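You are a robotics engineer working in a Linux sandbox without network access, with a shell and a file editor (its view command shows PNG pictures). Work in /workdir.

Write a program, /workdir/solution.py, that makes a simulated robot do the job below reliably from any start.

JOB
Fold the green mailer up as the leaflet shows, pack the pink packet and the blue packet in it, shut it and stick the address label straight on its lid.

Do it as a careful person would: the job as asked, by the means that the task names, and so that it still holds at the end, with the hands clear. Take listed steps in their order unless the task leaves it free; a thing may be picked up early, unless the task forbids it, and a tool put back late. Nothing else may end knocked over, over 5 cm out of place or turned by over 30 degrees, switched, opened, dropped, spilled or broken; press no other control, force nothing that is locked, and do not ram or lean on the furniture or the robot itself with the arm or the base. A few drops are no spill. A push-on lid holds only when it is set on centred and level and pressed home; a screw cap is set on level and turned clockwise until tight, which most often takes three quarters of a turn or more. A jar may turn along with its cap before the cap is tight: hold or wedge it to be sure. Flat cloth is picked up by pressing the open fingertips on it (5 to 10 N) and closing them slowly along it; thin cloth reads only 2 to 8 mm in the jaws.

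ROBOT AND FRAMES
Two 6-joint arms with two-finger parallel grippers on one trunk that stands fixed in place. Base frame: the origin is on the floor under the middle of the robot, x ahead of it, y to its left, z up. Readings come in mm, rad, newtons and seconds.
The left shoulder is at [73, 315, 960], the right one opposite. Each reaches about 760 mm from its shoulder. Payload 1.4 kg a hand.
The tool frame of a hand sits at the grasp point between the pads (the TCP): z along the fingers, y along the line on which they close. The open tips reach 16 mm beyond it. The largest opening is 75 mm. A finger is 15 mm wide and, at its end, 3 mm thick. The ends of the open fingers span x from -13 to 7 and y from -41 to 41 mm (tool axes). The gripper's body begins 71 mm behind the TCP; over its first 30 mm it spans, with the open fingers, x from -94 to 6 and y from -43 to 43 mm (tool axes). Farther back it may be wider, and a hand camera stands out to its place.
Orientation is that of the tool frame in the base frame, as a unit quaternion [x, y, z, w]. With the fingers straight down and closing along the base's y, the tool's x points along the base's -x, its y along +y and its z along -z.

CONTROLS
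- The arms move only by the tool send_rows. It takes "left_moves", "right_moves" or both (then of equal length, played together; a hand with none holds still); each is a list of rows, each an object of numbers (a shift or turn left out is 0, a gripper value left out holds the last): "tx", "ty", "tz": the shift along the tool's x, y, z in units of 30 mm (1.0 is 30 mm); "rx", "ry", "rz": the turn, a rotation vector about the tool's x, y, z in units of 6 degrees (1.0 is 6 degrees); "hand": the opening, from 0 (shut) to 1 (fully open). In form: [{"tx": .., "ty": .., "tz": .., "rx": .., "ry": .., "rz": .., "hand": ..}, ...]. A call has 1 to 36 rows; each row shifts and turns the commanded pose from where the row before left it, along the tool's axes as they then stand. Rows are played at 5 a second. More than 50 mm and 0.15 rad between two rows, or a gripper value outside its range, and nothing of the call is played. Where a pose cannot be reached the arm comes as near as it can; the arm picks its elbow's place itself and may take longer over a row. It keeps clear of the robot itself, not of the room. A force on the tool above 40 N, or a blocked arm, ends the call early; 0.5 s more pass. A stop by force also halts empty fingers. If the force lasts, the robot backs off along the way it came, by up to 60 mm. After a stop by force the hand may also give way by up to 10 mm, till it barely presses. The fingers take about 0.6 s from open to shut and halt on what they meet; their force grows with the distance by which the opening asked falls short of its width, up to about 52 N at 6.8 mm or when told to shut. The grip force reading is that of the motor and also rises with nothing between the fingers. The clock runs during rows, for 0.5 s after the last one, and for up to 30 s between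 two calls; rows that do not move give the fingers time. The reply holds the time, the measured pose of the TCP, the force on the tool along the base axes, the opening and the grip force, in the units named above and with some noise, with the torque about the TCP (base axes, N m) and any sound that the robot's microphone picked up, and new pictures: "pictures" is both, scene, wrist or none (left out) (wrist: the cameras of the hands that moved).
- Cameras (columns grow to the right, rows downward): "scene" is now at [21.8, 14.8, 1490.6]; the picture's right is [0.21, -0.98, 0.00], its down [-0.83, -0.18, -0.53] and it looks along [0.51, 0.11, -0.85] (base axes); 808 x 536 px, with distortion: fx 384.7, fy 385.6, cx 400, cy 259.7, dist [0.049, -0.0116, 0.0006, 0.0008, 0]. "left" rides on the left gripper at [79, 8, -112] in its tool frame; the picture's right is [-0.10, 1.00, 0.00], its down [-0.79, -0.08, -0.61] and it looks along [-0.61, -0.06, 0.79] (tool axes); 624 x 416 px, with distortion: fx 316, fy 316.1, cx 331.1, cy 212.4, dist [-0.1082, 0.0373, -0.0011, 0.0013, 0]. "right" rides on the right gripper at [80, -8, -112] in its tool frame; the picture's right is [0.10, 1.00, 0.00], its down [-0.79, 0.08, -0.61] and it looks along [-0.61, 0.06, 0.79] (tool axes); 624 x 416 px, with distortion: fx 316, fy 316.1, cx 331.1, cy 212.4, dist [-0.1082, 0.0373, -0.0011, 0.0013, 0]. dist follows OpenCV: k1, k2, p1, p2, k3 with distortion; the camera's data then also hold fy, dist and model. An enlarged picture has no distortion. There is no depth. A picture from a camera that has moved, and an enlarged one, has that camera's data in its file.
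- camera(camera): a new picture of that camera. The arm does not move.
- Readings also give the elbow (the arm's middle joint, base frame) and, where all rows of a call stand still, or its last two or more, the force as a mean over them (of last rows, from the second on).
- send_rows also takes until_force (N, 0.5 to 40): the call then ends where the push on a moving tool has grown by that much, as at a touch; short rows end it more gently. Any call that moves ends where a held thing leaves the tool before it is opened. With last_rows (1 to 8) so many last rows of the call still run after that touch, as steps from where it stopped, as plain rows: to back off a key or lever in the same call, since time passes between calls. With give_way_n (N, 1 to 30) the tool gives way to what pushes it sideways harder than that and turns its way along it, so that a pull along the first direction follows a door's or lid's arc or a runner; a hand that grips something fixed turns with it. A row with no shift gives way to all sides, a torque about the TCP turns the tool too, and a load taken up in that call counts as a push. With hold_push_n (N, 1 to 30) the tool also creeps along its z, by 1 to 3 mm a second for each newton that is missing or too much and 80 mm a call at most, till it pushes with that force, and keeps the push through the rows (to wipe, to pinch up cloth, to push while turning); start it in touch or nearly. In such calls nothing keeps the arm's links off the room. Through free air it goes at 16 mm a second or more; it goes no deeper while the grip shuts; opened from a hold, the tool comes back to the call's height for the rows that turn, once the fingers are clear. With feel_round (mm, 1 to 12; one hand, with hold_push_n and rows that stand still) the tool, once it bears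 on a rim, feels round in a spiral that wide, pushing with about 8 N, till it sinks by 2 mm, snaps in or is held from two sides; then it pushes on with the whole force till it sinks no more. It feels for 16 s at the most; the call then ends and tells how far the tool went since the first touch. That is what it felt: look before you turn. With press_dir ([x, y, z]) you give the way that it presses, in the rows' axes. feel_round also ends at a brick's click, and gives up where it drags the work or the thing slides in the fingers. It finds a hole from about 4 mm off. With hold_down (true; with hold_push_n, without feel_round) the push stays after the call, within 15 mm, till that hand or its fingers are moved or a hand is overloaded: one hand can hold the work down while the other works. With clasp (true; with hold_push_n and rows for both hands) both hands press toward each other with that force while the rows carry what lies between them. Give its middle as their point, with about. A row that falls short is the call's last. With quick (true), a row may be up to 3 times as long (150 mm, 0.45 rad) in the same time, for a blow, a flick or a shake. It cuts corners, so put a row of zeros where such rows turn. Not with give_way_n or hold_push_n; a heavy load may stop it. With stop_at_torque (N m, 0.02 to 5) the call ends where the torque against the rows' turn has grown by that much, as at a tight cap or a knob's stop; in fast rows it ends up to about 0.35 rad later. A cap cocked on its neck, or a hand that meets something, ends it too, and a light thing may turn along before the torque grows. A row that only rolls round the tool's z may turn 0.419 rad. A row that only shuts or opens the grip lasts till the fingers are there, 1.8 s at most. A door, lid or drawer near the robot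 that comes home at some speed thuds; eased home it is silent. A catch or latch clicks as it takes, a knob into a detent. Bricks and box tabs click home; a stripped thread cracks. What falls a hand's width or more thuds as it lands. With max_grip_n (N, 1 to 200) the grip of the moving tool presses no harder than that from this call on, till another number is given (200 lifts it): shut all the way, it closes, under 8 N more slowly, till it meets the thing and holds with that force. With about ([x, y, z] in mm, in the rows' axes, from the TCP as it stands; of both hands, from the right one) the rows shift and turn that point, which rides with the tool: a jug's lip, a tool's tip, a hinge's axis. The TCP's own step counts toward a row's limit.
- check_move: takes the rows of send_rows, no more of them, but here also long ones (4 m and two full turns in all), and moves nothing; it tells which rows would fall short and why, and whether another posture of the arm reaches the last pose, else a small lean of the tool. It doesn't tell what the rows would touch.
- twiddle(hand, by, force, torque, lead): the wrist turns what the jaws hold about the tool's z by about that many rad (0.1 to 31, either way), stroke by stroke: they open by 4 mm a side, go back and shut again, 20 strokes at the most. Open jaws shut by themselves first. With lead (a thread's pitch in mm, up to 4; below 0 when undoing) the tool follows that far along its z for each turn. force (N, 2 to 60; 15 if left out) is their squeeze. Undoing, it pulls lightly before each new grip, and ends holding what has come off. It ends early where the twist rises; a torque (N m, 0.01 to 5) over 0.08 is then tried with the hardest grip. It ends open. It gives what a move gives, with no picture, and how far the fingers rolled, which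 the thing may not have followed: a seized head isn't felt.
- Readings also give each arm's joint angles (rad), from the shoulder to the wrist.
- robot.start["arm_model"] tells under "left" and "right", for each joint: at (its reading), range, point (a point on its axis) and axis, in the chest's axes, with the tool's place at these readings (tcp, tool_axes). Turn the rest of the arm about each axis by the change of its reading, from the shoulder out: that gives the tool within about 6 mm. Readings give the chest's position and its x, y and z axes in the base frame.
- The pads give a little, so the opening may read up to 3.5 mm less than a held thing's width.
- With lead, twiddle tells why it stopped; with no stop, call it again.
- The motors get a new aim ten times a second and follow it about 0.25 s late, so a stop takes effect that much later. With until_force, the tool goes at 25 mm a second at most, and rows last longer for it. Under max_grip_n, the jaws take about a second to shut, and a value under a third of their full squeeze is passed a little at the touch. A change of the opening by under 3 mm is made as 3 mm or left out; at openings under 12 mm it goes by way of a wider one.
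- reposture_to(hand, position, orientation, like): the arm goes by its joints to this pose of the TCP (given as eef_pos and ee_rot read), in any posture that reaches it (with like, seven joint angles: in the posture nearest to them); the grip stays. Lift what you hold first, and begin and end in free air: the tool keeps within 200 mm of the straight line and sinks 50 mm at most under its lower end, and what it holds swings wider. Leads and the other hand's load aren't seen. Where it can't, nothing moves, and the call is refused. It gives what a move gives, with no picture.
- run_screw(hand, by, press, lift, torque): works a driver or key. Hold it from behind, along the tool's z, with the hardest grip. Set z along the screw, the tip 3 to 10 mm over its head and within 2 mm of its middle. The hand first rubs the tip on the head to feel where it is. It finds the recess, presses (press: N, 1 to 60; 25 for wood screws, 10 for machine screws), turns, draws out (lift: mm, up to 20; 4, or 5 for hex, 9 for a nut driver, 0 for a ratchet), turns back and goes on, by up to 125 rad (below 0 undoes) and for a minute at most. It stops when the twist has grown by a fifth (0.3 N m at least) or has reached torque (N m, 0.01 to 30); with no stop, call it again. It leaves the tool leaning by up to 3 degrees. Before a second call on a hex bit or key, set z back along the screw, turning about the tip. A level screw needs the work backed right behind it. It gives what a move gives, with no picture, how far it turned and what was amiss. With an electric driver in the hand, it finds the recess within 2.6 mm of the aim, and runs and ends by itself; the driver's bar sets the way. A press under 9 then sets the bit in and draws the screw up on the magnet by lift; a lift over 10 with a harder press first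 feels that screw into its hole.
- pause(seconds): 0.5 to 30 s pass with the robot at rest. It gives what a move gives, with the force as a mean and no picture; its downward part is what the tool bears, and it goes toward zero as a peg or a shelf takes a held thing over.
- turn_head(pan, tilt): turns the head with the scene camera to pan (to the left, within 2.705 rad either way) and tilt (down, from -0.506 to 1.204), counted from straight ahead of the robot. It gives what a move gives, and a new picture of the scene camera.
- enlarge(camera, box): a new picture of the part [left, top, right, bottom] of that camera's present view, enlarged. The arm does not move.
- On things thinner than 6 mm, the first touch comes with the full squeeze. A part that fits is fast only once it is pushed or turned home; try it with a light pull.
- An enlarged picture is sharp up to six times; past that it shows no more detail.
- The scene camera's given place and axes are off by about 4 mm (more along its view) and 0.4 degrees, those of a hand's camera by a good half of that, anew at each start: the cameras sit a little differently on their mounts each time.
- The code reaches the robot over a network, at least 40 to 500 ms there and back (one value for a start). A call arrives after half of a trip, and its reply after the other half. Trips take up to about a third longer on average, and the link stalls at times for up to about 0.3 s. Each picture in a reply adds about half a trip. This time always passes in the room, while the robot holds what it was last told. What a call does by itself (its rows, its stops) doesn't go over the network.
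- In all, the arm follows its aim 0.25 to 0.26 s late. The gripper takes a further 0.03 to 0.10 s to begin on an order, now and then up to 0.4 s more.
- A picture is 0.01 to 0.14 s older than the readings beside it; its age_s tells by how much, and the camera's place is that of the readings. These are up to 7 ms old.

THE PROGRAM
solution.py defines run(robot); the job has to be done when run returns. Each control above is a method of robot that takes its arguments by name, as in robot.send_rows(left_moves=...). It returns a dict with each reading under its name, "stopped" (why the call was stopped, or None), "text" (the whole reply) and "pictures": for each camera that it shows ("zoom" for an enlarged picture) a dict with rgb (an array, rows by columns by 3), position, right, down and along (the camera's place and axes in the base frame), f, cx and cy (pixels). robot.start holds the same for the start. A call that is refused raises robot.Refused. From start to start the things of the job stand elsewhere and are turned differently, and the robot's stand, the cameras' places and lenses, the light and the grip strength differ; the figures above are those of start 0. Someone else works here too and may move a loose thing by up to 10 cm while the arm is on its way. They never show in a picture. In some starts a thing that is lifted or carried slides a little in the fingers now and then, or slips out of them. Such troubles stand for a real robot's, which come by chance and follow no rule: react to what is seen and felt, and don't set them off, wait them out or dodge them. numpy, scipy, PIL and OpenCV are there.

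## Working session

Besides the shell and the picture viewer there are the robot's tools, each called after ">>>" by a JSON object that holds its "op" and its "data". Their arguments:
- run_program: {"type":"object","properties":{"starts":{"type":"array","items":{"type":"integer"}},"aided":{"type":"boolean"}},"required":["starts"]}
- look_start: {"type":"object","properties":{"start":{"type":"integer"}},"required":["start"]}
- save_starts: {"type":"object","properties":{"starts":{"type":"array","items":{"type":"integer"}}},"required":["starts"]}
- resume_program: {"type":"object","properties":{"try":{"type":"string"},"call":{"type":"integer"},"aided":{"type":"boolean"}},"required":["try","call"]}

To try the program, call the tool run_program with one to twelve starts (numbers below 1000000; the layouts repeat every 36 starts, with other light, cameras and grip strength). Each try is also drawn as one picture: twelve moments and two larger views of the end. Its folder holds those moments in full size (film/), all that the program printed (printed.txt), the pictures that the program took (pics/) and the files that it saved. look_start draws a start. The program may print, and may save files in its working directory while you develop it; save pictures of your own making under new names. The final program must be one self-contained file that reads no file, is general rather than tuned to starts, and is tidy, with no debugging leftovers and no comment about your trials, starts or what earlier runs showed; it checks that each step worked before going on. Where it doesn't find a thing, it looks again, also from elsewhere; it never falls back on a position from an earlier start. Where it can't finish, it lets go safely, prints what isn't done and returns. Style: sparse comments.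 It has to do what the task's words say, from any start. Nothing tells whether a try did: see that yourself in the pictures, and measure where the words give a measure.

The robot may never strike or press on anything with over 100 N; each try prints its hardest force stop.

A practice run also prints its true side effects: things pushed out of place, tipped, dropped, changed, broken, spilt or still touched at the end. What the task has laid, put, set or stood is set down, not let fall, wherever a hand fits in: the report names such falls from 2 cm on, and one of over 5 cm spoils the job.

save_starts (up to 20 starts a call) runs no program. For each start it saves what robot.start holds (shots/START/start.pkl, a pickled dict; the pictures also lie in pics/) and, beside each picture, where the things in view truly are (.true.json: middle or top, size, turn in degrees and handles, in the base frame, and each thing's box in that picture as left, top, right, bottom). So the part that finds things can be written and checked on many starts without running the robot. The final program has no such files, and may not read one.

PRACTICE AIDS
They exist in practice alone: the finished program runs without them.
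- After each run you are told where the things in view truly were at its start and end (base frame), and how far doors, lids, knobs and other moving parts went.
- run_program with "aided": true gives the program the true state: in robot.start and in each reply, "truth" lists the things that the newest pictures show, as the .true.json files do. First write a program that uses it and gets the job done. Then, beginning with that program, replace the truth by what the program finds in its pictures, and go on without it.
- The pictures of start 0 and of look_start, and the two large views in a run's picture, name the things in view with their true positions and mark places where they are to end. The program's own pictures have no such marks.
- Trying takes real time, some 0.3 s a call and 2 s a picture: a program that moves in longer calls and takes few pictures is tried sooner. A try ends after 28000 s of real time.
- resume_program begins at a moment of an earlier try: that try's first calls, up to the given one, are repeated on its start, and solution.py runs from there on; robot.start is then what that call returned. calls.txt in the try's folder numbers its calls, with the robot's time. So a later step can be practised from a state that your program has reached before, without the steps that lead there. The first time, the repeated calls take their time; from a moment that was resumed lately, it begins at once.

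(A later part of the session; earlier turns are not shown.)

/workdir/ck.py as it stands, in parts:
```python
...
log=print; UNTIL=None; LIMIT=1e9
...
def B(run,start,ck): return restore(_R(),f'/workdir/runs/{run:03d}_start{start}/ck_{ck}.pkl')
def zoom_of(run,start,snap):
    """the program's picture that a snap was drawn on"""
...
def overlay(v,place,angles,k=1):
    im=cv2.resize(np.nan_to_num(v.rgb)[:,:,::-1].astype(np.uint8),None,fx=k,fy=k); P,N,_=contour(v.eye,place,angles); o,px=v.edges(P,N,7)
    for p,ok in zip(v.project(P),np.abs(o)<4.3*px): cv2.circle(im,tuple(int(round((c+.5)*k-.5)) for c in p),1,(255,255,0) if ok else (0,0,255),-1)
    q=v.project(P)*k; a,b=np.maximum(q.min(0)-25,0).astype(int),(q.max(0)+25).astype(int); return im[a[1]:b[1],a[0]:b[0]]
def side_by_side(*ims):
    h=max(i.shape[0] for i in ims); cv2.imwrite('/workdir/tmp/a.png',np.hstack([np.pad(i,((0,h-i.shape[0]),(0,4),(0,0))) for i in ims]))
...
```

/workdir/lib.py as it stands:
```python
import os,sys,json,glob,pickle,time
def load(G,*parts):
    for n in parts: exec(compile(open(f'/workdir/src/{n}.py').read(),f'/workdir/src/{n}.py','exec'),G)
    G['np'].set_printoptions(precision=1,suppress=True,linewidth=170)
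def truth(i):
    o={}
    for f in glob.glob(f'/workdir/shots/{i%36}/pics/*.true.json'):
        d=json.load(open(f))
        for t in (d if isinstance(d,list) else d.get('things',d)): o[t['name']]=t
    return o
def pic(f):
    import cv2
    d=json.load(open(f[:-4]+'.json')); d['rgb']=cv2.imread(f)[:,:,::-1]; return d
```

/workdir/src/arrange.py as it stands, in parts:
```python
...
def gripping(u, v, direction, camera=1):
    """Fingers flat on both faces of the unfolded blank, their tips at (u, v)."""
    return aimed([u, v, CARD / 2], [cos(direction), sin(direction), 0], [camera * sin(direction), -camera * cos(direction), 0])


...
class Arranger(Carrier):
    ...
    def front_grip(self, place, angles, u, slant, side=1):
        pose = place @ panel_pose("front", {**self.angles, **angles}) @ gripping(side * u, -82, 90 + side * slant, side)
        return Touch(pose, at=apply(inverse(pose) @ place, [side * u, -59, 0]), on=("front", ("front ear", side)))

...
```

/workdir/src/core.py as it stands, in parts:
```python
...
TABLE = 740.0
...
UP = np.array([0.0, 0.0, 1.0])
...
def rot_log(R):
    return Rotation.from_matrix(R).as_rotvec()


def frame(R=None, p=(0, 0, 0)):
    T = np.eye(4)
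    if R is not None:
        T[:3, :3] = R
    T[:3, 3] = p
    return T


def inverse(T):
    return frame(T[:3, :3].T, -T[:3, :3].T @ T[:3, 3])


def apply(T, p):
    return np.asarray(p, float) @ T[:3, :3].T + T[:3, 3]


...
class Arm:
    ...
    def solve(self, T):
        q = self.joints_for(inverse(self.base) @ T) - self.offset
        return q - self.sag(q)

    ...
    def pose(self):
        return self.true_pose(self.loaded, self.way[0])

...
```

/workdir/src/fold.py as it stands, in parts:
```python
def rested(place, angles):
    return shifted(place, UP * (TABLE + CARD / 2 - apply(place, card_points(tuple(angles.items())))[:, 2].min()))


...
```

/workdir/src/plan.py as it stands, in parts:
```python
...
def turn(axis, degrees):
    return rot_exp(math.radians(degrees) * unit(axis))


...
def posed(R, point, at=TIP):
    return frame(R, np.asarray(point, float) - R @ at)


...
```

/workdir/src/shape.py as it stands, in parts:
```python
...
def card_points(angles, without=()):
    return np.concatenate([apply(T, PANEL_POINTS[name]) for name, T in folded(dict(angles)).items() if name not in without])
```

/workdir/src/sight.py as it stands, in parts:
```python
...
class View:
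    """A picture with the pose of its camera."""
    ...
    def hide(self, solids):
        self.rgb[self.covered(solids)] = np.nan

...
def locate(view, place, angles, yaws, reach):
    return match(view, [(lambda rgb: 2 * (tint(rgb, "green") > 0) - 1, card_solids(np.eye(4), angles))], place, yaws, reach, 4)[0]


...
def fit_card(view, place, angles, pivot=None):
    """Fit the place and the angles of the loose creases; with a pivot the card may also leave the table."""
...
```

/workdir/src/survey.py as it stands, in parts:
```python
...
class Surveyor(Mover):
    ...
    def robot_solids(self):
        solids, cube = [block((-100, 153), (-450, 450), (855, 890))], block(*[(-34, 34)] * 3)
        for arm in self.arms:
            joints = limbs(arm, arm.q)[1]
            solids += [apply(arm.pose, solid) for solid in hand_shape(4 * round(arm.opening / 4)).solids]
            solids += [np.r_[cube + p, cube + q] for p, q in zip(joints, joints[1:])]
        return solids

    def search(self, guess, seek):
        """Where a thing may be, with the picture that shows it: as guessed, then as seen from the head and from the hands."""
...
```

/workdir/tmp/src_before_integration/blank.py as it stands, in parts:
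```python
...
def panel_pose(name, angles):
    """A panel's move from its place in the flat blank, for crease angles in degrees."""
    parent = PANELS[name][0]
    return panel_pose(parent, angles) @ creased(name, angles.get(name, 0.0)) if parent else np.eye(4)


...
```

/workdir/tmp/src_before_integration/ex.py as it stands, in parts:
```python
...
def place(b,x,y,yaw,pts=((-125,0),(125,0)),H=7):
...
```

View /workdir/tmp/a.png

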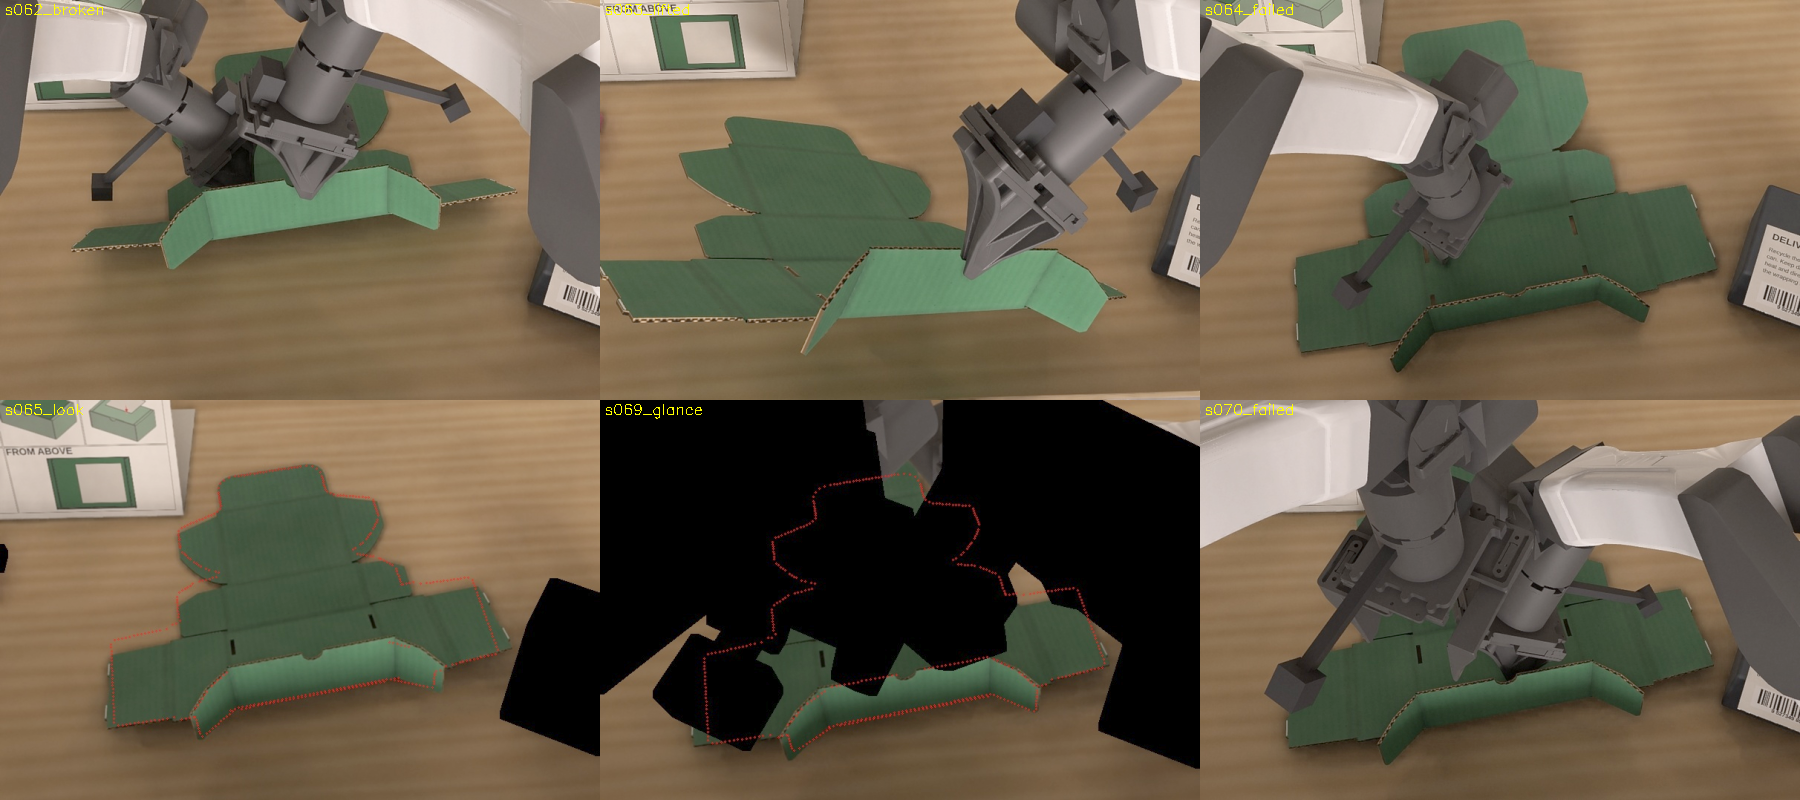

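```bash
cd /workdir && cat src/sight.py src/survey.py; ls runs/092_start56/pics | head -8
```

```text
def tint(rgb, colour):
    """Above zero where a pixel has the colour."""
    r, g, b = np.moveaxis(rgb, -1, 0)
    excess, least = {"green": (g - np.maximum(r, b), 0.11), "blue": (b - np.maximum(r, g), 0.16),
                     "pink": (np.minimum((r + b) / 2 - g, r - b), 0.13)}[colour]
    return excess / ((r + g + b) / 3 + 15) - least


class Chart:
    """A level grid of points, to which pictures are mapped."""

    def __init__(self, low, high, pitch, height=TABLE):
        self.low, self.pitch, self.height = np.array(low[:2], float), pitch, height
        x, y = np.meshgrid(*(np.arange(a, b, pitch) for a, b in zip(self.low, high)))
        self.points = np.dstack([x, y, np.full(x.shape, height)])

    def cells(self, points):
        return (np.asarray(points)[..., :2] - self.low) / self.pitch

    def shadow(self, solids, eye):
        """The cells that these convex solids hide from the eye."""
        mask = np.zeros(self.points.shape[:2], np.uint8)
        for points in solids:
            cast = eye + (points - eye) * (self.height - eye[2]) / np.minimum(points[:, 2:] - eye[2], -1)
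            cv2.fillConvexPoly(mask, cv2.convexHull((8 * self.cells(cast)).astype(np.int32)), 1, shift=3)
        return mask > 0

    def patches(self, mask, least):
        """The points of each connected patch of at least that area, the largest first."""
        count, index = cv2.connectedComponents(mask.astype(np.uint8), connectivity=4)
        areas = np.bincount(index.ravel()) * self.pitch ** 2
        return [self.points[index == i, :2].astype(np.float32) for i in np.argsort(-areas) if i and areas[i] > least]


class View:
    """A picture with the pose of its camera."""

    def __init__(self, picture, correction):
        axes = Rotation.from_matrix(np.transpose([picture[axis] for axis in ("right", "down", "along")])).as_matrix()
        self.correction, self.pose = correction, correction @ frame(axes, picture["position"])
        self.eye = self.pose[:3, 3]
        self.focus, self.centre = np.array([picture["f"], picture.get("fy", picture["f"])]), (picture["cx"], picture["cy"])
        self.lens = picture.get("dist", np.zeros(5))
        self.rgb = cv2.GaussianBlur(np.float32(picture["rgb"]), (0, 0), 0.7)

    def project(self, points):
        local = apply(inverse(self.pose), points)
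        x, y = np.moveaxis(np.clip(local[..., :2] / np.maximum(local[..., 2:], 1), -1.5, 1.5), -1, 0)
        r, (k1, k2, p1, p2) = x * x + y * y, self.lens[:4]
        scale = 1 + r * (k1 + k2 * r) + 2 * (p1 * y + p2 * x)
        return np.float32(np.stack([x * scale + p2 * r, y * scale + p1 * r], -1) * self.focus + self.centre)

    def sample(self, points):
        """The colours at a grid of points; not a number where they are hidden or out of view."""
        return cv2.remap(self.rgb, self.project(points), None, cv2.INTER_LINEAR, borderValue=[np.nan] * 3)

    def covered(self, solids):
        mask = np.zeros(self.rgb.shape[:2], np.uint8)
        for points in solids:
            if ((points - self.eye) @ self.pose[:3, 2]).min() > 30:
                cv2.fillConvexPoly(mask, cv2.convexHull(self.project(points).astype(np.int32)), 1)
        return cv2.dilate(mask, np.ones((11, 11))) > 0

    def hide(self, solids):
        self.rgb[self.covered(solids)] = np.nan

    @cached_property
    def green(self):
        return tint(self.rgb, "green") > 0

    def edges(self, points, normals, reach):
        """How far along each normal the green ends, sought within `reach` pixels, and a pixel's size there."""
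        pixel = (points - self.eye) @ self.pose[:3, 2] / self.focus[0]
        steps = np.arange(-reach, reach + 1.0)
        green = tint(self.sample(points[:, None] + (normals * pixel[:, None])[:, None] * steps[:, None]), "green")
        inner, outer = green[:, :-1], green[:, 1:]
        found = np.where((inner > 0) & (outer <= 0), steps[:-1] + inner / np.maximum(inner - outer, 1e-6), np.inf)
        return found[np.arange(len(found)), np.abs(found).argmin(1)] * pixel, pixel


def panel_rim(name):
    """Points round a panel, the way out at each, and whether the edge is a cut one."""
    outline = np.array(PANELS[name][3], np.float32)
    sense = np.sign(cv2.contourArea(outline, True))
    rim = [(*point, *unit([q[1] - p[1], p[0] - q[0]]) * sense)
           for p, q in zip(outline, np.roll(outline, -1, 0)) for point in strung(p, q, 4.5)[1:-1]]
    points, out = np.hsplit(np.array(rim), 2)
    cut = [all(cv2.pointPolygonTest(np.float32(panel[3]), tuple(p), False) < 0 for panel in PANELS.values()) for p in points + out]
    return np.c_[points, np.zeros(len(rim))], np.c_[out, np.zeros(len(rim))], np.array(cut)


RIMS = {name: panel_rim(name) for name in PANELS}
BOUNDS = {name: ConvexHull(panel[3]).equations for name, panel in PANELS.items()}


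def hangs_from(name, crease):
    return name is not None and (name == crease or hangs_from(PANELS[name][0], crease))


def card_solids(place, angles):
    return [apply(place @ T, [(u, v, CARD / 2) for u, v in PANELS[name][3]]) for name, T in folded(angles).items()]


def first_hit(eye, points, poses):
    """Where the ray to each point meets the card, as a share of the way to the point."""
    nearest = np.full(len(points), np.inf)
    for name, T in poses.items():
        start = apply(inverse(T), eye)
        rays = apply(inverse(T), points) - start
        share = (CARD * (start[2] > 0) - start[2]) / rays[:, 2]
        inside = ((start + share[:, None] * rays)[:, :2] @ BOUNDS[name][:, :2].T + BOUNDS[name][:, 2]).max(1) < 0.3
        nearest = np.where(inside & (share > 0), np.minimum(nearest, share), nearest)
    return nearest


def contour(eye, place, angles):
    """Where the eye sees the green of the card end: the points, their normals and their panels' numbers."""
    poses, rows = {name: place @ T for name, T in folded(angles).items()}, []
    for number, (name, T) in enumerate(poses.items()):
        points, out, cut = RIMS[name]
        points, out = apply(T, points + CARD * UP * (apply(inverse(T), eye)[2] > 0)), out @ T[:3, :3].T
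        rays = unit(points - eye)
        across = np.cross(rays, np.cross(T[:3, 2], out))
        normals = unit(across)
        facing = (normals * out).sum(1) * (np.linalg.norm(across, axis=1) > 0.5)
        brown = cut & ((rays * out).sum(1) < -0.7)
        rows.append(np.c_[points, normals * np.sign(facing)[:, None], brown, np.full(len(cut), number)][np.abs(facing) > 0.06])
    rows = np.concatenate(rows)
    behind = first_hit(eye, rows[:, :3] + 3.5 * rows[:, 3:6], poses)
    rows = rows[np.isinf(behind) | ((rows[:, 6] > 0) & (behind > 1.01))]
    return rows[:, :3], rows[:, 3:6], rows[:, 7].astype(int)


def match(view, clues, pose, yaws, reach, pitch):
    """The pose near this one, turned by one of the yaws, in which each clue's solids cover the most of its evidence; and the mean of that."""
    corners = apply(pose, np.concatenate([solid for _, solids in clues for solid in solids]))
    middle, radius = pose[:3, 3], np.linalg.norm(corners - pose[:3, 3], axis=1).max() + np.ptp(corners[:, 2])
    wide, close = (Chart(middle - r, middle + r, pitch, middle[2]) for r in (radius + reach, radius))
    colours = view.sample(wide.points)
    seen = [cv2.GaussianBlur(np.float32(evidence(colours)) * np.isfinite(colours[..., 0]), (0, 0), 1.5) for evidence, _ in clues]
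    found = []
    for yaw in yaws:
        turned = tipped(middle, UP, yaw) @ pose
        masks = np.float32([close.shadow([apply(turned, solid) for solid in solids], view.eye) for _, solids in clues])
        _, score, _, cell = cv2.minMaxLoc(sum(cv2.matchTemplate(*pair, cv2.TM_CCORR) for pair in zip(seen, masks)))
        found.append((score, shifted(turned, [*(pitch * np.array(cell) - reach), 0]), score / masks.sum()))
    return max(found, key=lambda f: f[0])[1:]


def locate(view, place, angles, yaws, reach):
    return match(view, [(lambda rgb: 2 * (tint(rgb, "green") > 0) - 1, card_solids(np.eye(4), angles))], place, yaws, reach, 4)[0]


# `agreed` and `missed` count the visible points of the contour that do and do not lie on an edge in the picture;
# `stray` is the green area (cm2) that the fit leaves unexplained.
Fit = namedtuple("Fit", "place angles information agreed missed stray")


def fit_card(view, place, angles, pivot=None):
    """Fit the place and the angles of the loose creases; with a pivot the card may also leave the table."""
    loose = [name for name, angle in angles.items() if angle % 90]
    hangs = np.array([[hangs_from(name, crease) for crease in loose] for name in PANELS])
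    lying = 1e-5 if pivot is None else 1
    prior = np.r_[30, 30, 30 * lying, 0.2 * lying, 0.2 * lying, 0.2, [0.08] * len(loose)] ** -2.0
    middle, angles, total = place[:3, 3] if pivot is None else pivot, dict(angles), np.zeros(len(prior))
    for reach in (30, 24, 18, 13, 9, 7, 7) + (() if pivot is None else (5, 4, 4)):
        points, normals, panels = contour(view.eye, place, angles)
        offsets, pixel = view.edges(points, normals, reach)
        hinges = [(np.cross(place[:3, :3] @ axis, points - apply(place, point)) * normals).sum(1)
                  for point, axis in (crease_line(name, angles) for name in loose)]
        slopes = np.c_[normals, np.cross(points - middle, normals), np.reshape(hinges, (-1, len(points))).T * hangs[panels]]
        found, step = np.isfinite(offsets), np.zeros(len(prior))
        slopes, wanted = slopes[found] / pixel[found, None], offsets[found] / pixel[found]
        for _ in range(5):
            weighted = slopes.T / (1 + ((wanted - slopes @ step) * 4 / reach) ** 2)
            information = weighted @ slopes + np.diag(prior)
            step = np.linalg.solve(information, weighted @ wanted - prior * total)
        total += step
        place = nudge(step, middle) @ place
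        angles.update({name: angles[name] + math.degrees(change) for name, change in zip(loose, step[6:])})
    seen, close = np.isfinite(view.sample(points[None])[0, :, 0]), np.abs(offsets) < 0.62 * reach * pixel
    stray = (view.green & ~view.covered(card_solids(place, angles))).sum() * pixel.mean() ** 2 / 100
    return Fit(place, angles, information, (seen & close).sum(), (seen & ~close).sum(), stray)


def reshaped(mask, how, cells):
    return cv2.morphologyEx(np.uint8(mask), how, cv2.getStructuringElement(cv2.MORPH_ELLIPSE, (cells, cells))) > 0


def packet_clues(colour):
    return [(lambda rgb: 3 * (tint(rgb, colour) > 0), [PACKET])]


def grey(rgb, wood):
    """The brightness of what has no colour, relative to the table's."""
    red, green, blue = np.moveaxis(rgb / wood, -1, 0)
    return np.where((blue > 1.35 * red) & (blue > 1.2 * green) & (green > red), red, np.nan)


def label_clues(wood):
    margin = [block(x, y, [0]) for x, y in (((-58, 58), (46, 92)), ((-58, -50), (-12, 46)), ((50, 58), (-12, 46)))]
    return [(lambda rgb: 2 * reshaped(grey(rgb, wood) > 0.9, cv2.MORPH_CLOSE, 5) - 1, [LABEL]),
            (lambda rgb: 3 * (grey(rgb, wood) < 0.8) - 1, margin)]


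def wood_colour(view):
    colours = view.sample(Chart((300, -350), (600, 350), 8).points)
    warmth = colours[..., 0] / (colours[..., 2] + 5)
    return np.median(colours[warmth > 0.9 * np.nanpercentile(warmth, 90)], axis=0)


def wooden(rgb, wood):
    shade = rgb / wood
    level = shade.mean(-1, keepdims=True)
    return ((np.abs(shade - level) < 0.09 * level) & (level > 0.4)).all(-1)


def find_table(view, wood):
    """The corner of the room in which the table stands, with x toward the wall behind and y toward the one on the left."""
    chart = Chart((100, -700), (1100, 800), 4)
    points = chart.points[reshaped(wooden(view.sample(chart.points), wood), cv2.MORPH_OPEN, 5)]

    def edge(values):
        values = np.sort(values)
        rank = np.arange(len(values))
        scores = rank - np.searchsorted(values, values - 12) - 0.3 * rank[::-1]
        return scores.max(), values[scores.argmax()]

    found = [(R, *map(edge, (points @ R).T[:2])) for R in (turn(UP, yaw) for yaw in np.arange(-12.25, 12.5, 0.5))]
    R, (_, x), (_, y) = max(found, key=lambda f: f[1][0] + f[2][0])
    return frame(R, R @ [x, y, TABLE])


def find_others(view, wood, table, known):
    """Solids round whatever else stands on the table. What hides the table's far edge is tall and leans back."""
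    chart = Chart((100, -800), (1000, 750), 4)
    colours, (x, y, _) = view.sample(chart.points), np.moveaxis(apply(inverse(table), chart.points), -1, 0)
    explained = wooden(colours, wood) | reshaped(chart.shadow(known, view.eye), cv2.MORPH_DILATE, 9) | np.isnan(colours[..., 0])
    mask = reshaped((15 - DEPTH < x) & (x < -25) & (y < -25) & ~explained, cv2.MORPH_OPEN, 5)
    for points in chart.patches(mask, 900):
        foot = cv2.approxPolyDP(cv2.convexHull(points), 4, True)[:, 0]
        foot = np.c_[foot, np.full(len(foot), TABLE)]
        tall = apply(inverse(table), foot)[:, 0].max() > -60
        yield np.r_[foot - 50 * UP, foot, foot + (table[:3, :3] @ [70, 0, 270] if tall else 35 * UP)]
AREA = (140, -720), (860, 720)
PACKETS = ("pink", "blue")
SPRUNG = {"lid": 55, "tuck": 55}
# How far off an arm's joints, its base and its camera may be, then the head camera (mm and rad).
ARM_ERRORS = np.repeat([0.02, 0.07, 8, 0.02, 2, 0.005], 3)
HEAD_ERRORS = np.repeat([5, 0.007], 3)
Sighting = namedtuple("Sighting", "arm q way assumed place pivot weight")


def merit(fit):
    return fit.agreed - 2 * fit.missed - 3 * fit.stray - 5 * max(0, fit.angles["front"] - 102)


def sound(fit):
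    return fit.agreed - 2 * fit.missed > 40


class Surveyor(Mover):
    """Finds the things on the table, and the errors of the arms and cameras."""

    def __init__(self, robot):
        super().__init__(robot)
        self.sight, self.sightings, self.contacts, self.errors = np.eye(4), [], [], np.zeros(45)
        self.wide = View(robot.turn_head(pan=0, tilt=1.0)["pictures"]["scene"], self.sight)
        self.wood = wood_colour(self.wide)
        self.table = find_table(self.wide, self.wood)
        self.furnish()

    def view(self, low, high, top=80):
        """An enlarged picture of that part of the table, without the robot."""
        corners = self.wide.project(block(*zip(low[:2], high[:2]), (TABLE, TABLE + top)))
        size = np.array(self.wide.rgb.shape[1::-1])
        box = np.r_[np.clip(corners.min(0), 0, size - 60), np.clip(corners.max(0), 60, size)]
        view = View(self.robot.enlarge(camera="scene", box=box.astype(int).tolist())["pictures"]["zoom"], self.sight)
        view.hide(self.robot_solids())
        return view

    def view_round(self, points, margin=50):
        return self.view(points.min(0) - margin, points.max(0) + margin, points[:, 2].max() - TABLE)

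    def hand_view(self, arm):
        self.hold(arm, pictures="wrist")
        view = View(self.reply["pictures"][arm.name], arm.pose @ arm.mount @ inverse(arm.read))
        view.hide(self.robot_solids())
        return view

    def robot_solids(self):
        solids, cube = [block((-100, 153), (-450, 450), (855, 890))], block(*[(-34, 34)] * 3)
        for arm in self.arms:
            joints = limbs(arm, arm.q)[1]
            solids += [apply(arm.pose, solid) for solid in hand_shape(4 * round(arm.opening / 4)).solids]
            solids += [np.r_[cube + p, cube + q] for p, q in zip(joints, joints[1:])]
        return solids

    def search(self, guess, seek):
        """Where a thing may be, with the picture that shows it: as guessed, then as seen from the head and from the hands."""
        if guess is not None:
            yield guess, []
        self.rest()
        view = self.view(*AREA)
        yield seek(view), []
        for arm in self.arms:
            for y in (250, 90):
                self.travel(arm, Touch(posed(attitude(-25 * arm.side, 4), [290, y * arm.side, 945]), WIDEST))
                view = self.hand_view(arm)
                yield seek(view), [view]
            self.rest(arm)

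    def find(self, name):
        """The pose of a packet, or of the label on its feeder."""
        clues, height = (packet_clues(name), 9) if name in PACKETS else (label_clues(self.wood), 75)
        halves = [self.table @ frame(None, [-350, y, height]) for y in (-300, -880)]

        def seek(view):
            return max((match(view, clues, half, range(0, 360, 12), 292, 4) for half in halves), key=lambda found: found[1])[0]

        for guess, views in self.search(self.loose.get(name), seek):
            for view in [self.view_round(guess[None, :3, 3], 100), *views]:
                pose, score = match(view, clues, guess, range(0, 360, 6), 60, 2)
                self.noted("find", name, view, pose, score)
                if score > 0.65 and gap(pose, guess)[0] < 45:
                    self.loose[name] = match(view, clues[:1], pose, np.arange(-8, 8, 0.5), 6, 0.75)[0]
                    if name == "label":
                        self.loose["feeder"] = self.loose[name]
                    self.furnish()
                    return self.loose[name]
        raise Failed(f"the {name}{' packet' * (name in PACKETS)} is not to be seen")

    def card(self, place=None):
        return apply(self.place if place is None else place, card_points(tuple(self.angles.items())))

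    def card_view(self, place):
        view = self.view_round(self.card(place))
        view.hide([apply(T, SOLIDS[name]) for name, T in self.loose.items()])
        self.seen = view
        return view

    def look(self, *creases):
        """Find the mailer's place and angles; the named creases may stand anyhow."""
        middle = frame(None, [430, -40, TABLE])
        known = self.place if self.place[2, 3] else None
        for guess, _ in self.search(known, lambda view: locate(view, middle, self.angles, self.headings(), 320)):
            view = self.card_view(guess)
            starts = guess, locate(view, guess, self.angles, range(-24, 25, 4), 60)
            fit = max((fit_card(view, place, self.angles) for place in starts), key=merit)
            for crease in creases:
                doubts = [{crease: angle} for angle in (1, 12, 30, 55, 80, 105)] if fit.angles[crease] != 90 else [SPRUNG] * (crease == "lid")
                other = max([fit, *(fit_card(view, fit.place, {**fit.angles, **doubt}) for doubt in doubts)], key=merit)
                if merit(other) > merit(fit) + 15:
                    fit = other
            self.noted("look", view, fit)
            if sound(fit):
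                self.place, self.angles = fit.place, fit.angles
                if self.angles["lid"] > 90:
                    self.angles["lid"] = 89
                return
        raise Failed("the mailer is not to be seen")

    def glance(self):
        """Check the mailer's place while the hands are at it."""
        fit = fit_card(self.card_view(self.place), self.place, self.angles)
        self.noted("glance", self.seen, fit)
        if fit.missed > fit.agreed or gap(fit.place, self.place)[0] > 25:
            raise Failed("the mailer was moved")
        if sound(fit):
            self.place = fit.place

    def headings(self):
        """A shut box looks the same from both ends."""
        return heading(self.place) + np.arange(-60, 61, 6) if self.angles["lid"] > 45 else range(0, 360, 6)

    def take_stock(self):
        self.rest()
        view = self.view(*AREA)
        self.table = find_table(view, self.wood)
        self.furnish()
        self.rest()
        self.look()
        for name in (*PACKETS, "label"):
            self.find(name)
        known = card_solids(self.place, self.angles) + [apply(T, SOLIDS[name]) for name, T in self.loose.items()]
        self.others = list(find_others(view, self.wood, self.table, known))
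        self.furnish()

    def viewpoints(self, arm, count):
        """Widely differing poses from which the hand's camera sees much of the blank."""
        found = []
        eye, along = np.array([79, 8 * arm.side, -112]), unit([-0.5, -0.06 * arm.side, 0.87])
        for _ in range(4000):
            R = attitude(*RANDOM.uniform([-150, -35, -75], [150, 60, 75]))
            ray = R @ along
            target = apply(self.place, [0, 55, 0]) + [*RANDOM.uniform(-60, 60, 2), 0]
            touch = Touch(posed(R, target - ray * RANDOM.uniform(230, 330), eye))
            if ray[2] < -0.5 and touch.pose[2, 3] > TABLE + 85 and arm.at_ease(arm.solve(touch.pose), 0.15):
                spare = margins(self.stage({arm: touch, self.hand(arm.side): self.resting(self.hand(arm.side))}), self.room)
                if all(m > (15 if "joints" in name else 35) for name, m in spare.items() if name.startswith((arm.name, "hands"))):
                    found.append((arm.solve(touch.pose), touch))
            if len(found) > 12 * count:
                break
        chosen = found[:1]
        while len(chosen) < min(count, len(found)):
            chosen.append(max(found, key=lambda f: min(np.linalg.norm(f[0] - q) for q, _ in chosen)))
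        while chosen:
            yield chosen.pop(np.argmin([np.abs(q - arm.aim).max() for q, _ in chosen]))[1]

    def sighting(self, view, arm=None):
        pivot = (arm.pose if arm else self.place)[:3, 3]
        view.hide([apply(T, SOLIDS[name]) for name, T in self.loose.items()])
        fit = fit_card(view, locate(view, self.place, self.angles, (-8, -4, 0, 4, 8), 80), self.angles, pivot)
        self.noted("sighting", view, fit)
        if fit.agreed < 70 + 3 * fit.missed:
            return []
        spread = np.linalg.inv(fit.information) + np.diag(np.repeat([0.6, 0.002] if arm else [0.3, 0.0005], 3) ** 2)
        return [Sighting(arm, arm and arm.q, arm and arm.way[0], arm.pose @ arm.mount if arm else self.sight,
                         fit.place, pivot, np.linalg.inv(np.linalg.cholesky(spread)))]

    def calibrate(self):
        """Look at the flat blank with every camera, and find the errors that make all the sightings agree."""
        self.take_stock()
        sightings, before = self.sighting(self.view_round(self.card())), self.place
        for arm in self.arms:
            seen = []
            for count in (9, 4, 4):
                for touch in self.viewpoints(arm, count) if len(seen) < 8 else ():
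                    self.travel(arm, touch, 35)
                    seen += self.sighting(self.hand_view(arm), arm)
            self.rest(arm)
            if len(seen) < 6 or not sightings:
                raise Failed("the cameras do not see enough of the blank")
            sightings += seen
        self.look()
        if gap(before, self.place)[0] > 4:
            raise Failed("the blank was moved")
        self.sightings = sightings
        self.adjust()
        self.take_stock()

    def adjust(self):
        def misfit(x):
            errors, (dx, dy, yaw) = x[:42] * np.r_[ARM_ERRORS, ARM_ERRORS, HEAD_ERRORS], x[42:]
            for arm, e in zip(self.arms, (errors[:18], errors[18:36])):
                arm.offset, arm.base, arm.mount = e[:6], nudge(e[6:12], arm.shoulder), nudge(e[12:], [79, 0, -112])
            self.sight, out = nudge(errors[36:], self.wide.eye), [x]
            first = self.sightings[0].place
            place = frame(turn(UP, heading(first) + 5 * yaw), [*first[:2, 3] + [50 * dx, 50 * dy], TABLE])
            for s in self.sightings:
                camera = s.arm.true_pose(s.q, s.way) @ s.arm.mount if s.arm else self.sight
                off = s.assumed @ inverse(camera) @ place @ inverse(s.place)
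                out.append(s.weight @ np.r_[apply(off, s.pivot) - s.pivot, rot_log(off[:3, :3])])
            out += [np.full(6, 0.6 * (apply(arm.true_pose(q), TIP)[2] - TABLE - CARD)) for arm, q in self.contacts]
            return np.concatenate(out)

        for _ in range(3):
            start, slopes, weights = misfit(self.errors), approx_fprime(self.errors, misfit, 1e-4), 1
            for _ in range(10):
                step = np.linalg.solve(slopes.T * weights @ slopes, -slopes.T * weights @ start)
                left = ((start + slopes @ step)[len(step):].reshape(-1, 6) ** 2).mean(1)
                weights = np.r_[np.ones(len(step)), np.repeat(1 / (1 + left / 6), 6)]
            self.errors = self.errors + step
        self.noted("adjusted", misfit(self.errors))
        if np.median(np.abs(misfit(self.errors))) > 2:
            self.sightings = []
            raise Failed("the cameras do not agree")
000_left.json
000_left.png
000_right.json
000_right.png
000_scene.json
000_scene.png
001_scene.json
001_scene.png
```

```bash
cd /workdir && cat ck.py ed.py; cat runs/092_start56/calls.txt | sed -n 195,240p | cut -c1-150
```

```text
"""exec-able: B(run,start,ck) gives the worker of a checkpoint"""
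import sys,os; sys.path.insert(0,'/workdir')
os.environ['OMP_NUM_THREADS']=os.environ['OPENBLAS_NUM_THREADS']='1'
from lib import load,truth,pic
load(globals(),*'core blank shape plan sight mover survey pack arrange fold lid label main dev3'.split())
log=print; UNTIL=None; LIMIT=1e9
class _R: start=None; Refused=Exception
def B(run,start,ck): return restore(_R(),f'/workdir/runs/{run:03d}_start{start}/ck_{ck}.pkl')
def zoom_of(run,start,snap):
    """the program's picture that a snap was drawn on"""
    import glob
    d=f'/workdir/runs/{run:03d}_start{start}'; s=cv2.imread(glob.glob(f'{d}/s{snap:03d}_*')[0]); best=None
    from PIL import Image
    for f in sorted(glob.glob(d+'/pics/*.png')):
        if Image.open(f).size==s.shape[1::-1]:
            e=np.abs(cv2.GaussianBlur(cv2.imread(f),(0,0),.7)[::3,::3].astype(int)-s[::3,::3]).mean()
            if best is None or e<best[0]: best=e,f
    return pic(best[1])
def overlay(v,place,angles,k=1):
    im=cv2.resize(np.nan_to_num(v.rgb)[:,:,::-1].astype(np.uint8),None,fx=k,fy=k); P,N,_=contour(v.eye,place,angles); o,px=v.edges(P,N,7)
    for p,ok in zip(v.project(P),np.abs(o)<4.3*px): cv2.circle(im,tuple(int(round((c+.5)*k-.5)) for c in p),1,(255,255,0) if ok else (0,0,255),-1)
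    q=v.project(P)*k; a,b=np.maximum(q.min(0)-25,0).astype(int),(q.max(0)+25).astype(int); return im[a[1]:b[1],a[0]:b[0]]
def side_by_side(*ims):
    h=max(i.shape[0] for i in ims); cv2.imwrite('/workdir/tmp/a.png',np.hstack([np.pad(i,((0,h-i.shape[0]),(0,4),(0,0))) for i in ims]))
def hand_pic(b,arm,run,start,snap):
    """a hand's picture as a View; sets the arm's joints from it"""
    p=zoom_of(run,start,snap); s=pickle.load(open(f'/workdir/shots/{start%36}/start.pkl','rb')); n=arm.name
    cam=inverse(frame(Rotation.from_quat(s[n+'_ee_rot']).as_matrix(),s[n+'_eef_pos']))@View(s['pictures'][n],np.eye(4)).pose
    arm.read=View(p,np.eye(4)).pose@inverse(cam); arm.q=arm.aim=arm.joints_for(arm.read); arm.lead=np.zeros(6)
    return View(p,arm.pose@arm.mount@inverse(arm.read))
def sub(f,a,b,n=1):
    f='/workdir/src/'+f+'.py'; s=open(f).read(); assert a in s,(f,a); open(f,'w').write(s.replace(a,b) if n==0 else s.replace(a,b,n))
def cut(f,a,b,new=''):
    f='/workdir/src/'+f+'.py'; s=open(f).read(); i=s.index(a); j=s.index(b,i) if b else len(s); open(f,'w').write(s[:i]+new+s[j:])
195 389.3 s send_rows
196 393.9 s send_rows
197 398.5 s send_rows
198 398.6 s enlarge
199 409.3 s send_rows
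200 409.4 s enlarge
201 411.2 s send_rows
202 412.0 s send_rows
203 412.8 s send_rows
204 413.8 s send_rows
205 418.1 s send_rows
206 419.6 s send_rows
207 420.4 s send_rows
208 421.8 s send_rows
209 422.8 s send_rows
210 423.8 s send_rows
211 424.5 s send_rows
212 425.5 s send_rows
213 426.5 s send_rows
214 427.2 s send_rows
215 428.3 s send_rows
216 429.3 s send_rows
217 430.0 s send_rows
218 430.8 s send_rows
219 431.6 s send_rows
220 431.7 s enlarge
221 433.5 s send_rows
222 435.7 s send_rows
223 439.7 s send_rows
224 443.1 s send_rows
225 443.9 s send_rows
226 443.9 s enlarge
227 448.4 s send_rows
228 450.6 s send_rows
229 451.3 s send_rows
230 452.1 s send_rows
231 453.8 s send_rows
232 454.6 s reposture_to
233 456.7 s send_rows
234 461.2 s send_rows
235 467.4 s send_rows
236 468.2 s reposture_to
237 470.4 s send_rows
238 474.8 s send_rows
239 479.1 s send_rows
240 480.6 s send_rows
```

```bash
cd /workdir && cat > tmp/air.py <<'E'
exec(open('/workdir/ck.py').read())
ims=[]
for run in map(int,sys.argv[1:]):
  for d in sorted(glob.glob(f'/workdir/runs/{run:03d}_start*')):
    S=int(d.split('start')[1]); L=open(d+'/log.txt').read().split('\n')
    for i,l in enumerate(L):
        if l.startswith('=='): ck=int(l.split()[1])
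        if 'plan raise the back wall' in l: st=eval(re.search(r'\[.*?\]',l)[0])
        if l.startswith('  glance'): g=re.search(r'(\[.*?\]) (-?\d+)',l); place=frame(turn(UP,int(g[2])),eval(g[1]))
        if ' lifted ' in l:
            b=B(run,S,ck); b.place=place; tilt,roll,yaw,pull,sag,u,slant,v,skew=st
            R = turn(UP, yaw) @ turn([0, 1, 0], roll) @ turn([-1, 0, 0], tilt + 0.8 * roll + 30)
            angles = {**b.angles, "front": 85 - sag, "back": 30.}
            P=rested(place @ posed(R, [0, -59 - pull, 0], [0, -59, 0]), angles)
            grip=b.front_grip(P,angles,u,slant)
            view=View(zoom_of(run,S,int(l.split()[1][1:])),b.sight)
            b.right.q=b.right.aim=b.right.solve(grip.pose); b.right.opening=2; b.right.lead=np.zeros(6)
            view.hide(b.robot_solids())
            f=max((fit_card(view,p,angles,grip.pose[:3,3]) for p in (P,locate(view,P,angles,(-6,-3,0,3,6),40))),key=merit)
            lid=P@panel_pose('lid',angles)@gripping(-60,v,-skew); lid2=f.place@panel_pose('lid',f.angles)@gripping(-60,v,-skew)
            D=inverse(lid)@lid2; G=inverse(grip.pose)@b.front_grip(f.place,f.angles,u,slant).pose
            print(S,f.agreed,f.missed,'plan',P[:3,3].round(),'fit',f.place[:3,3].round(),'b%.0f f%.0f'%(f.angles['back'],f.angles['front']),'true',re.search(r'\[.*?\]',l)[0],*re.findall(r'(?:back|front)=(\d+)',l),'| lid',D[:3,3].round(),np.degrees(rot_log(D[:3,:3])).round(),'edge %.0f'%apply(D,[0,0,-55])[1],'| grip',G[:3,3].round(),np.degrees(rot_log(G[:3,:3])).round(),'low %.0f'%(apply(f.place,card_points(tuple(f.angles.items())))[:,2].min()-TABLE))
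            if S in(56,40): ims.append(overlay(view,P,angles)); ims.append(overlay(view,f.place,f.angles))
side_by_side(*ims)
E
python3 tmp/air.py 92 91
```

```text
119 284 41 plan [ 234. -128.  865.] fit [ 237. -127.  873.] b24 f61 true [245, -127, 872] 23 61 | lid [-4. -4. -2.] [ 0.  1. -3.] edge -4 | grip [-3. -1. -5.] [-1. -1.  1.] low 2
40 247 70 plan [281. -21. 888.] fit [280. -22. 895.] b25 f67 true [285, -23, 891] 26 66 | lid [ 1. -3.  0.] [ 0.  1. -2.] edge -3 | grip [-5.  4. -2.] [-1. -0.  2.] low 4
43 272 44 plan [265. -42. 894.] fit [266. -42. 899.] b24 f63 true [269, -39, 898] 24 63 | lid [-3. -3. -0.] [ 0.  1. -2.] edge -3 | grip [-4.  2.  1.] [ 0. -0.  1.] low 2
44 253 64 plan [292.   2. 891.] fit [292.   0. 895.] b23 f64 true [300, 0, 894] 24 64 | lid [-1. -1.  0.] [ 1.  0. -3.] edge 0 | grip [-2.  3. -0.] [-0.  0.  1.] low 2
48 262 55 plan [258.   2. 900.] fit [259.  -3. 905.] b25 f64 true [258, -7, 902] 24 64 | lid [-3. -6.  7.] [ 1.  2. -1.] edge -5 | grip [-2.  4. -2.] [-0.  0.  2.] low 3
49 267 57 plan [263.   2. 903.] fit [265.  -1. 907.] b24 f63 true [270, -1, 904] 23 64 | lid [-3. -4.  2.] [ 1.  1. -2.] edge -3 | grip [-1.  3. -1.] [0. 0. 1.] low 3
50 253 51 plan [ 317. -120.  869.] fit [ 317. -121.  873.] b26 f57 true [315, -119, 872] 25 58 | lid [ 2.  0. -2.] [ 1. -0. -2.] edge 1 | grip [-1.  2. -1.] [-0.  0. -0.] low 3
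54 254 61 plan [271.  40. 894.] fit [274.  41. 900.] b26 f64 true [281, 42, 895] 26 64 | lid [-0. -2. -4.] [ 1. -0. -2.] edge -1 | grip [-5. -0. -2.] [-1.  0.  0.] low 4
56 259 65 plan [257.  44. 900.] fit [256.  49. 896.] b22 f66 true [263, 46, 893] 21 66 | lid [-6. -3. -2.] [0. 0. 0.] edge -3 | grip [ 5.  2. 13.] [-0.  0.  1.] low 3
67 256 59 plan [280.  33. 894.] fit [282.  32. 901.] b24 f61 true [285, 32, 897] 24 61 | lid [-1. -4.  0.] [ 1.  1. -3.] edge -3 | grip [-4.  1. -3.] [-1.  0.  1.] low 4
69 256 57 plan [258.  53. 884.] fit [261.  52. 891.] b26 f61 true [258, 56, 888] 25 62 | lid [-2. -5.  2.] [ 0.  1. -2.] edge -5 | grip [-4.  2. -4.] [ 1. -0.  1.] low 4
75 260 58 plan [252. -17. 869.] fit [252. -17. 872.] b29 f55 true [249, -16, 871] 28 56 | lid [ 1.  0. -1.] [ 0. -0. -1.] edge 1 | grip [-1.  0. -2.] [-0.  0. -0.] low 2
37 264 56 plan [294. -70. 881.] fit [294. -71. 887.] b24 f65 true [297, -71, 884] 23 65 | lid [ 3. -2. -4.] [ 1. -1. -3.] edge -1 | grip [-2.  4. -2.] [-1. -0. -0.] low 3
38 258 63 plan [279. -85. 887.] fit [280. -85. 888.] b23 f65 true [285, -82, 887] 23 64 | lid [-5. -4.  1.] [ 0.  1. -1.] edge -4 | grip [1. 2. 3.] [ 1. -0.  1.] low 3
39 220 128 plan [248. -11. 869.] fit [235. -39. 867.] b34 f45 true [233, -39, 862] 33 58 | lid [13.  6. 40.] [3. 6. 2.] edge 8 | grip [ 4. 36. -6.] [9. 4. 4.] low 2
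41 254 61 plan [236.  55. 897.] fit [234.  55. 907.] b28 f60 true [235, 55, 902] 28 60 | lid [ 6. -0. -3.] [ 0.  1. -3.] edge 0 | grip [-9.  4. -3.] [-0. -0.  1.] low 4
42 250 68 plan [259.  27. 894.] fit [260.  22. 893.] b27 f65 true [267, 24, 892] 27 65 | lid [ 0. -1.  3.] [ 1. -1. -1.] edge 1 | grip [ 4.  1. -2.] [-1.  1.  0.] low 2
45 269 52 plan [242. -31. 894.] fit [244. -33. 899.] b23 f64 true [244, -35, 897] 22 64 | lid [-4. -7.  2.] [-0.  1. -2.] edge -6 | grip [-2.  3. -1.] [ 1. -1.  1.] low 3
46 259 57 plan [256. -30. 897.] fit [256. -32. 906.] b23 f62 true [260, -32, 904] 23 62 | lid [-0. -4.  1.] [ 1.  1. -3.] edge -3 | grip [-6.  4. -3.] [-1. -0.  2.] low 4
62 263 55 plan [281.  49. 894.] fit [280.  46. 897.] b24 f63 true [286, 47, 897] 23 64 | lid [-1. -1.  5.] [ 1.  1. -2.] edge -0 | grip [-1.  6.  1.] [0. 0. 1.] low 2
63 264 54 plan [280.  10. 891.] fit [282.   8. 893.] b24 f65 true [285, 10, 893] 24 65 | lid [-3. -1.  1.] [ 1.  0. -2.] edge -1 | grip [0. 1. 1.] [-0.  0.  1.] low 1
65 265 53 plan [ 333. -101.  872.] fit [ 334. -102.  875.] b25 f63 true [336, -101, 875] 24 64 | lid [-1. -2. -0.] [-0. -0. -2.] edge -2 | grip [ 0.  3. -1.] [ 0. -0. -0.] low 2
66 255 61 plan [290. -40. 884.] fit [292. -41. 891.] b24 f66 true [299, -45, 888] 23 66 | lid [-2. -4. -1.] [ 1.  1. -3.] edge -4 | grip [-4.  1. -2.] [-1. -0.  1.] low 4
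83 253 60 plan [ 234. -128.  865.] fit [ 234. -133.  868.] b28 f58 true [242, -132, 867] 27 58 | lid [0. 1. 6.] [ 1.  1. -2.] edge 3 | grip [ 1.  3. -4.] [-1.  1.  1.] low 1
83 285 53 plan [ 227. -127.  876.] fit [ 228. -127.  882.] b24 f59 true [235, -125, 880] 24 60 | lid [-1. -2. -1.] [ 1.  1. -3.] edge -1 | grip [-3.  3. -2.] [ 0. -0.  1.] low 2
83 307 52 plan [ 234. -130.  877.] fit [ 235. -130.  881.] b23 f60 true [242, -128, 880] 23 59 | lid [-1. -0. -2.] [ 1. -0. -3.] edge 0 | grip [-1.  0. -1.] [-2. -0. -0.] low 1
```

View /workdir/tmp/a.png

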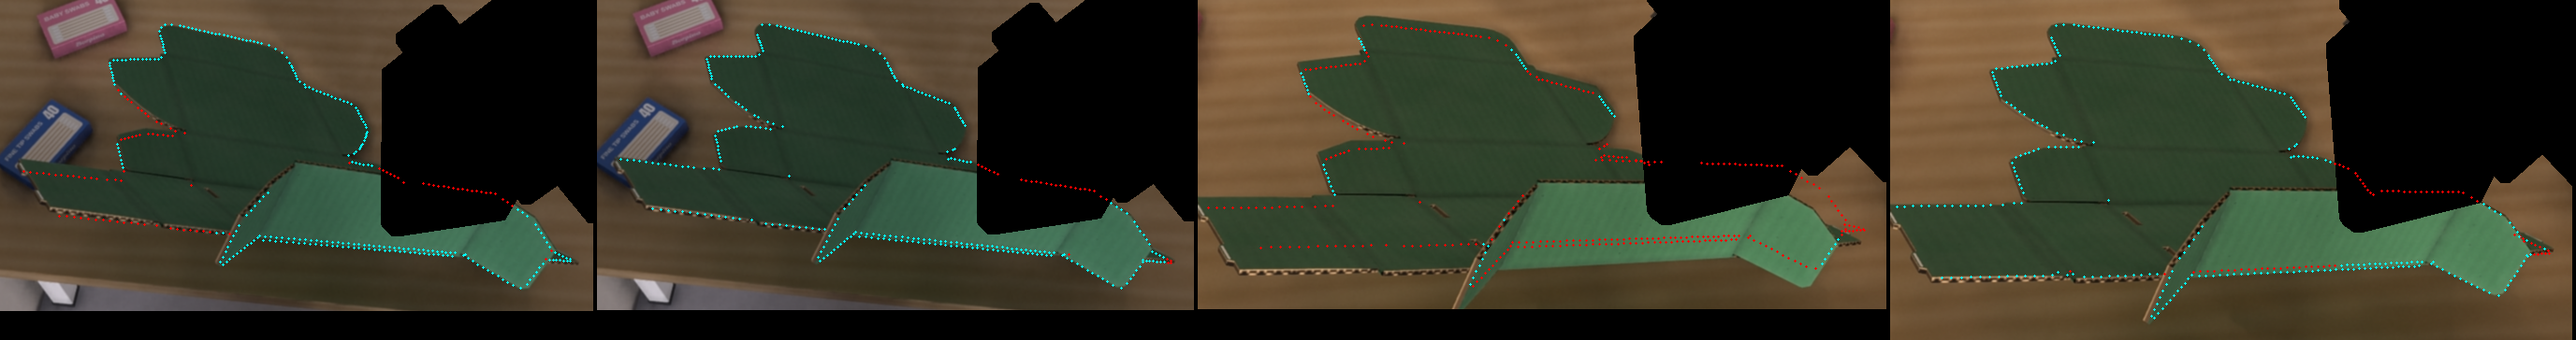

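```bash
cd /workdir && ls runs/092_start56/film; cat runs/092_start56/printed.txt | head; grep -n '!!' runs/092_start56/log.txt | cut -c1-250
```

```text
00_0s.png
01_21s.png
02_45s.png
03_90s.png
04_118s.png
05_162s.png
06_204s.png
07_260s.png
08_326s.png
09_455s.png
10_574s.png
11_658s.png
```

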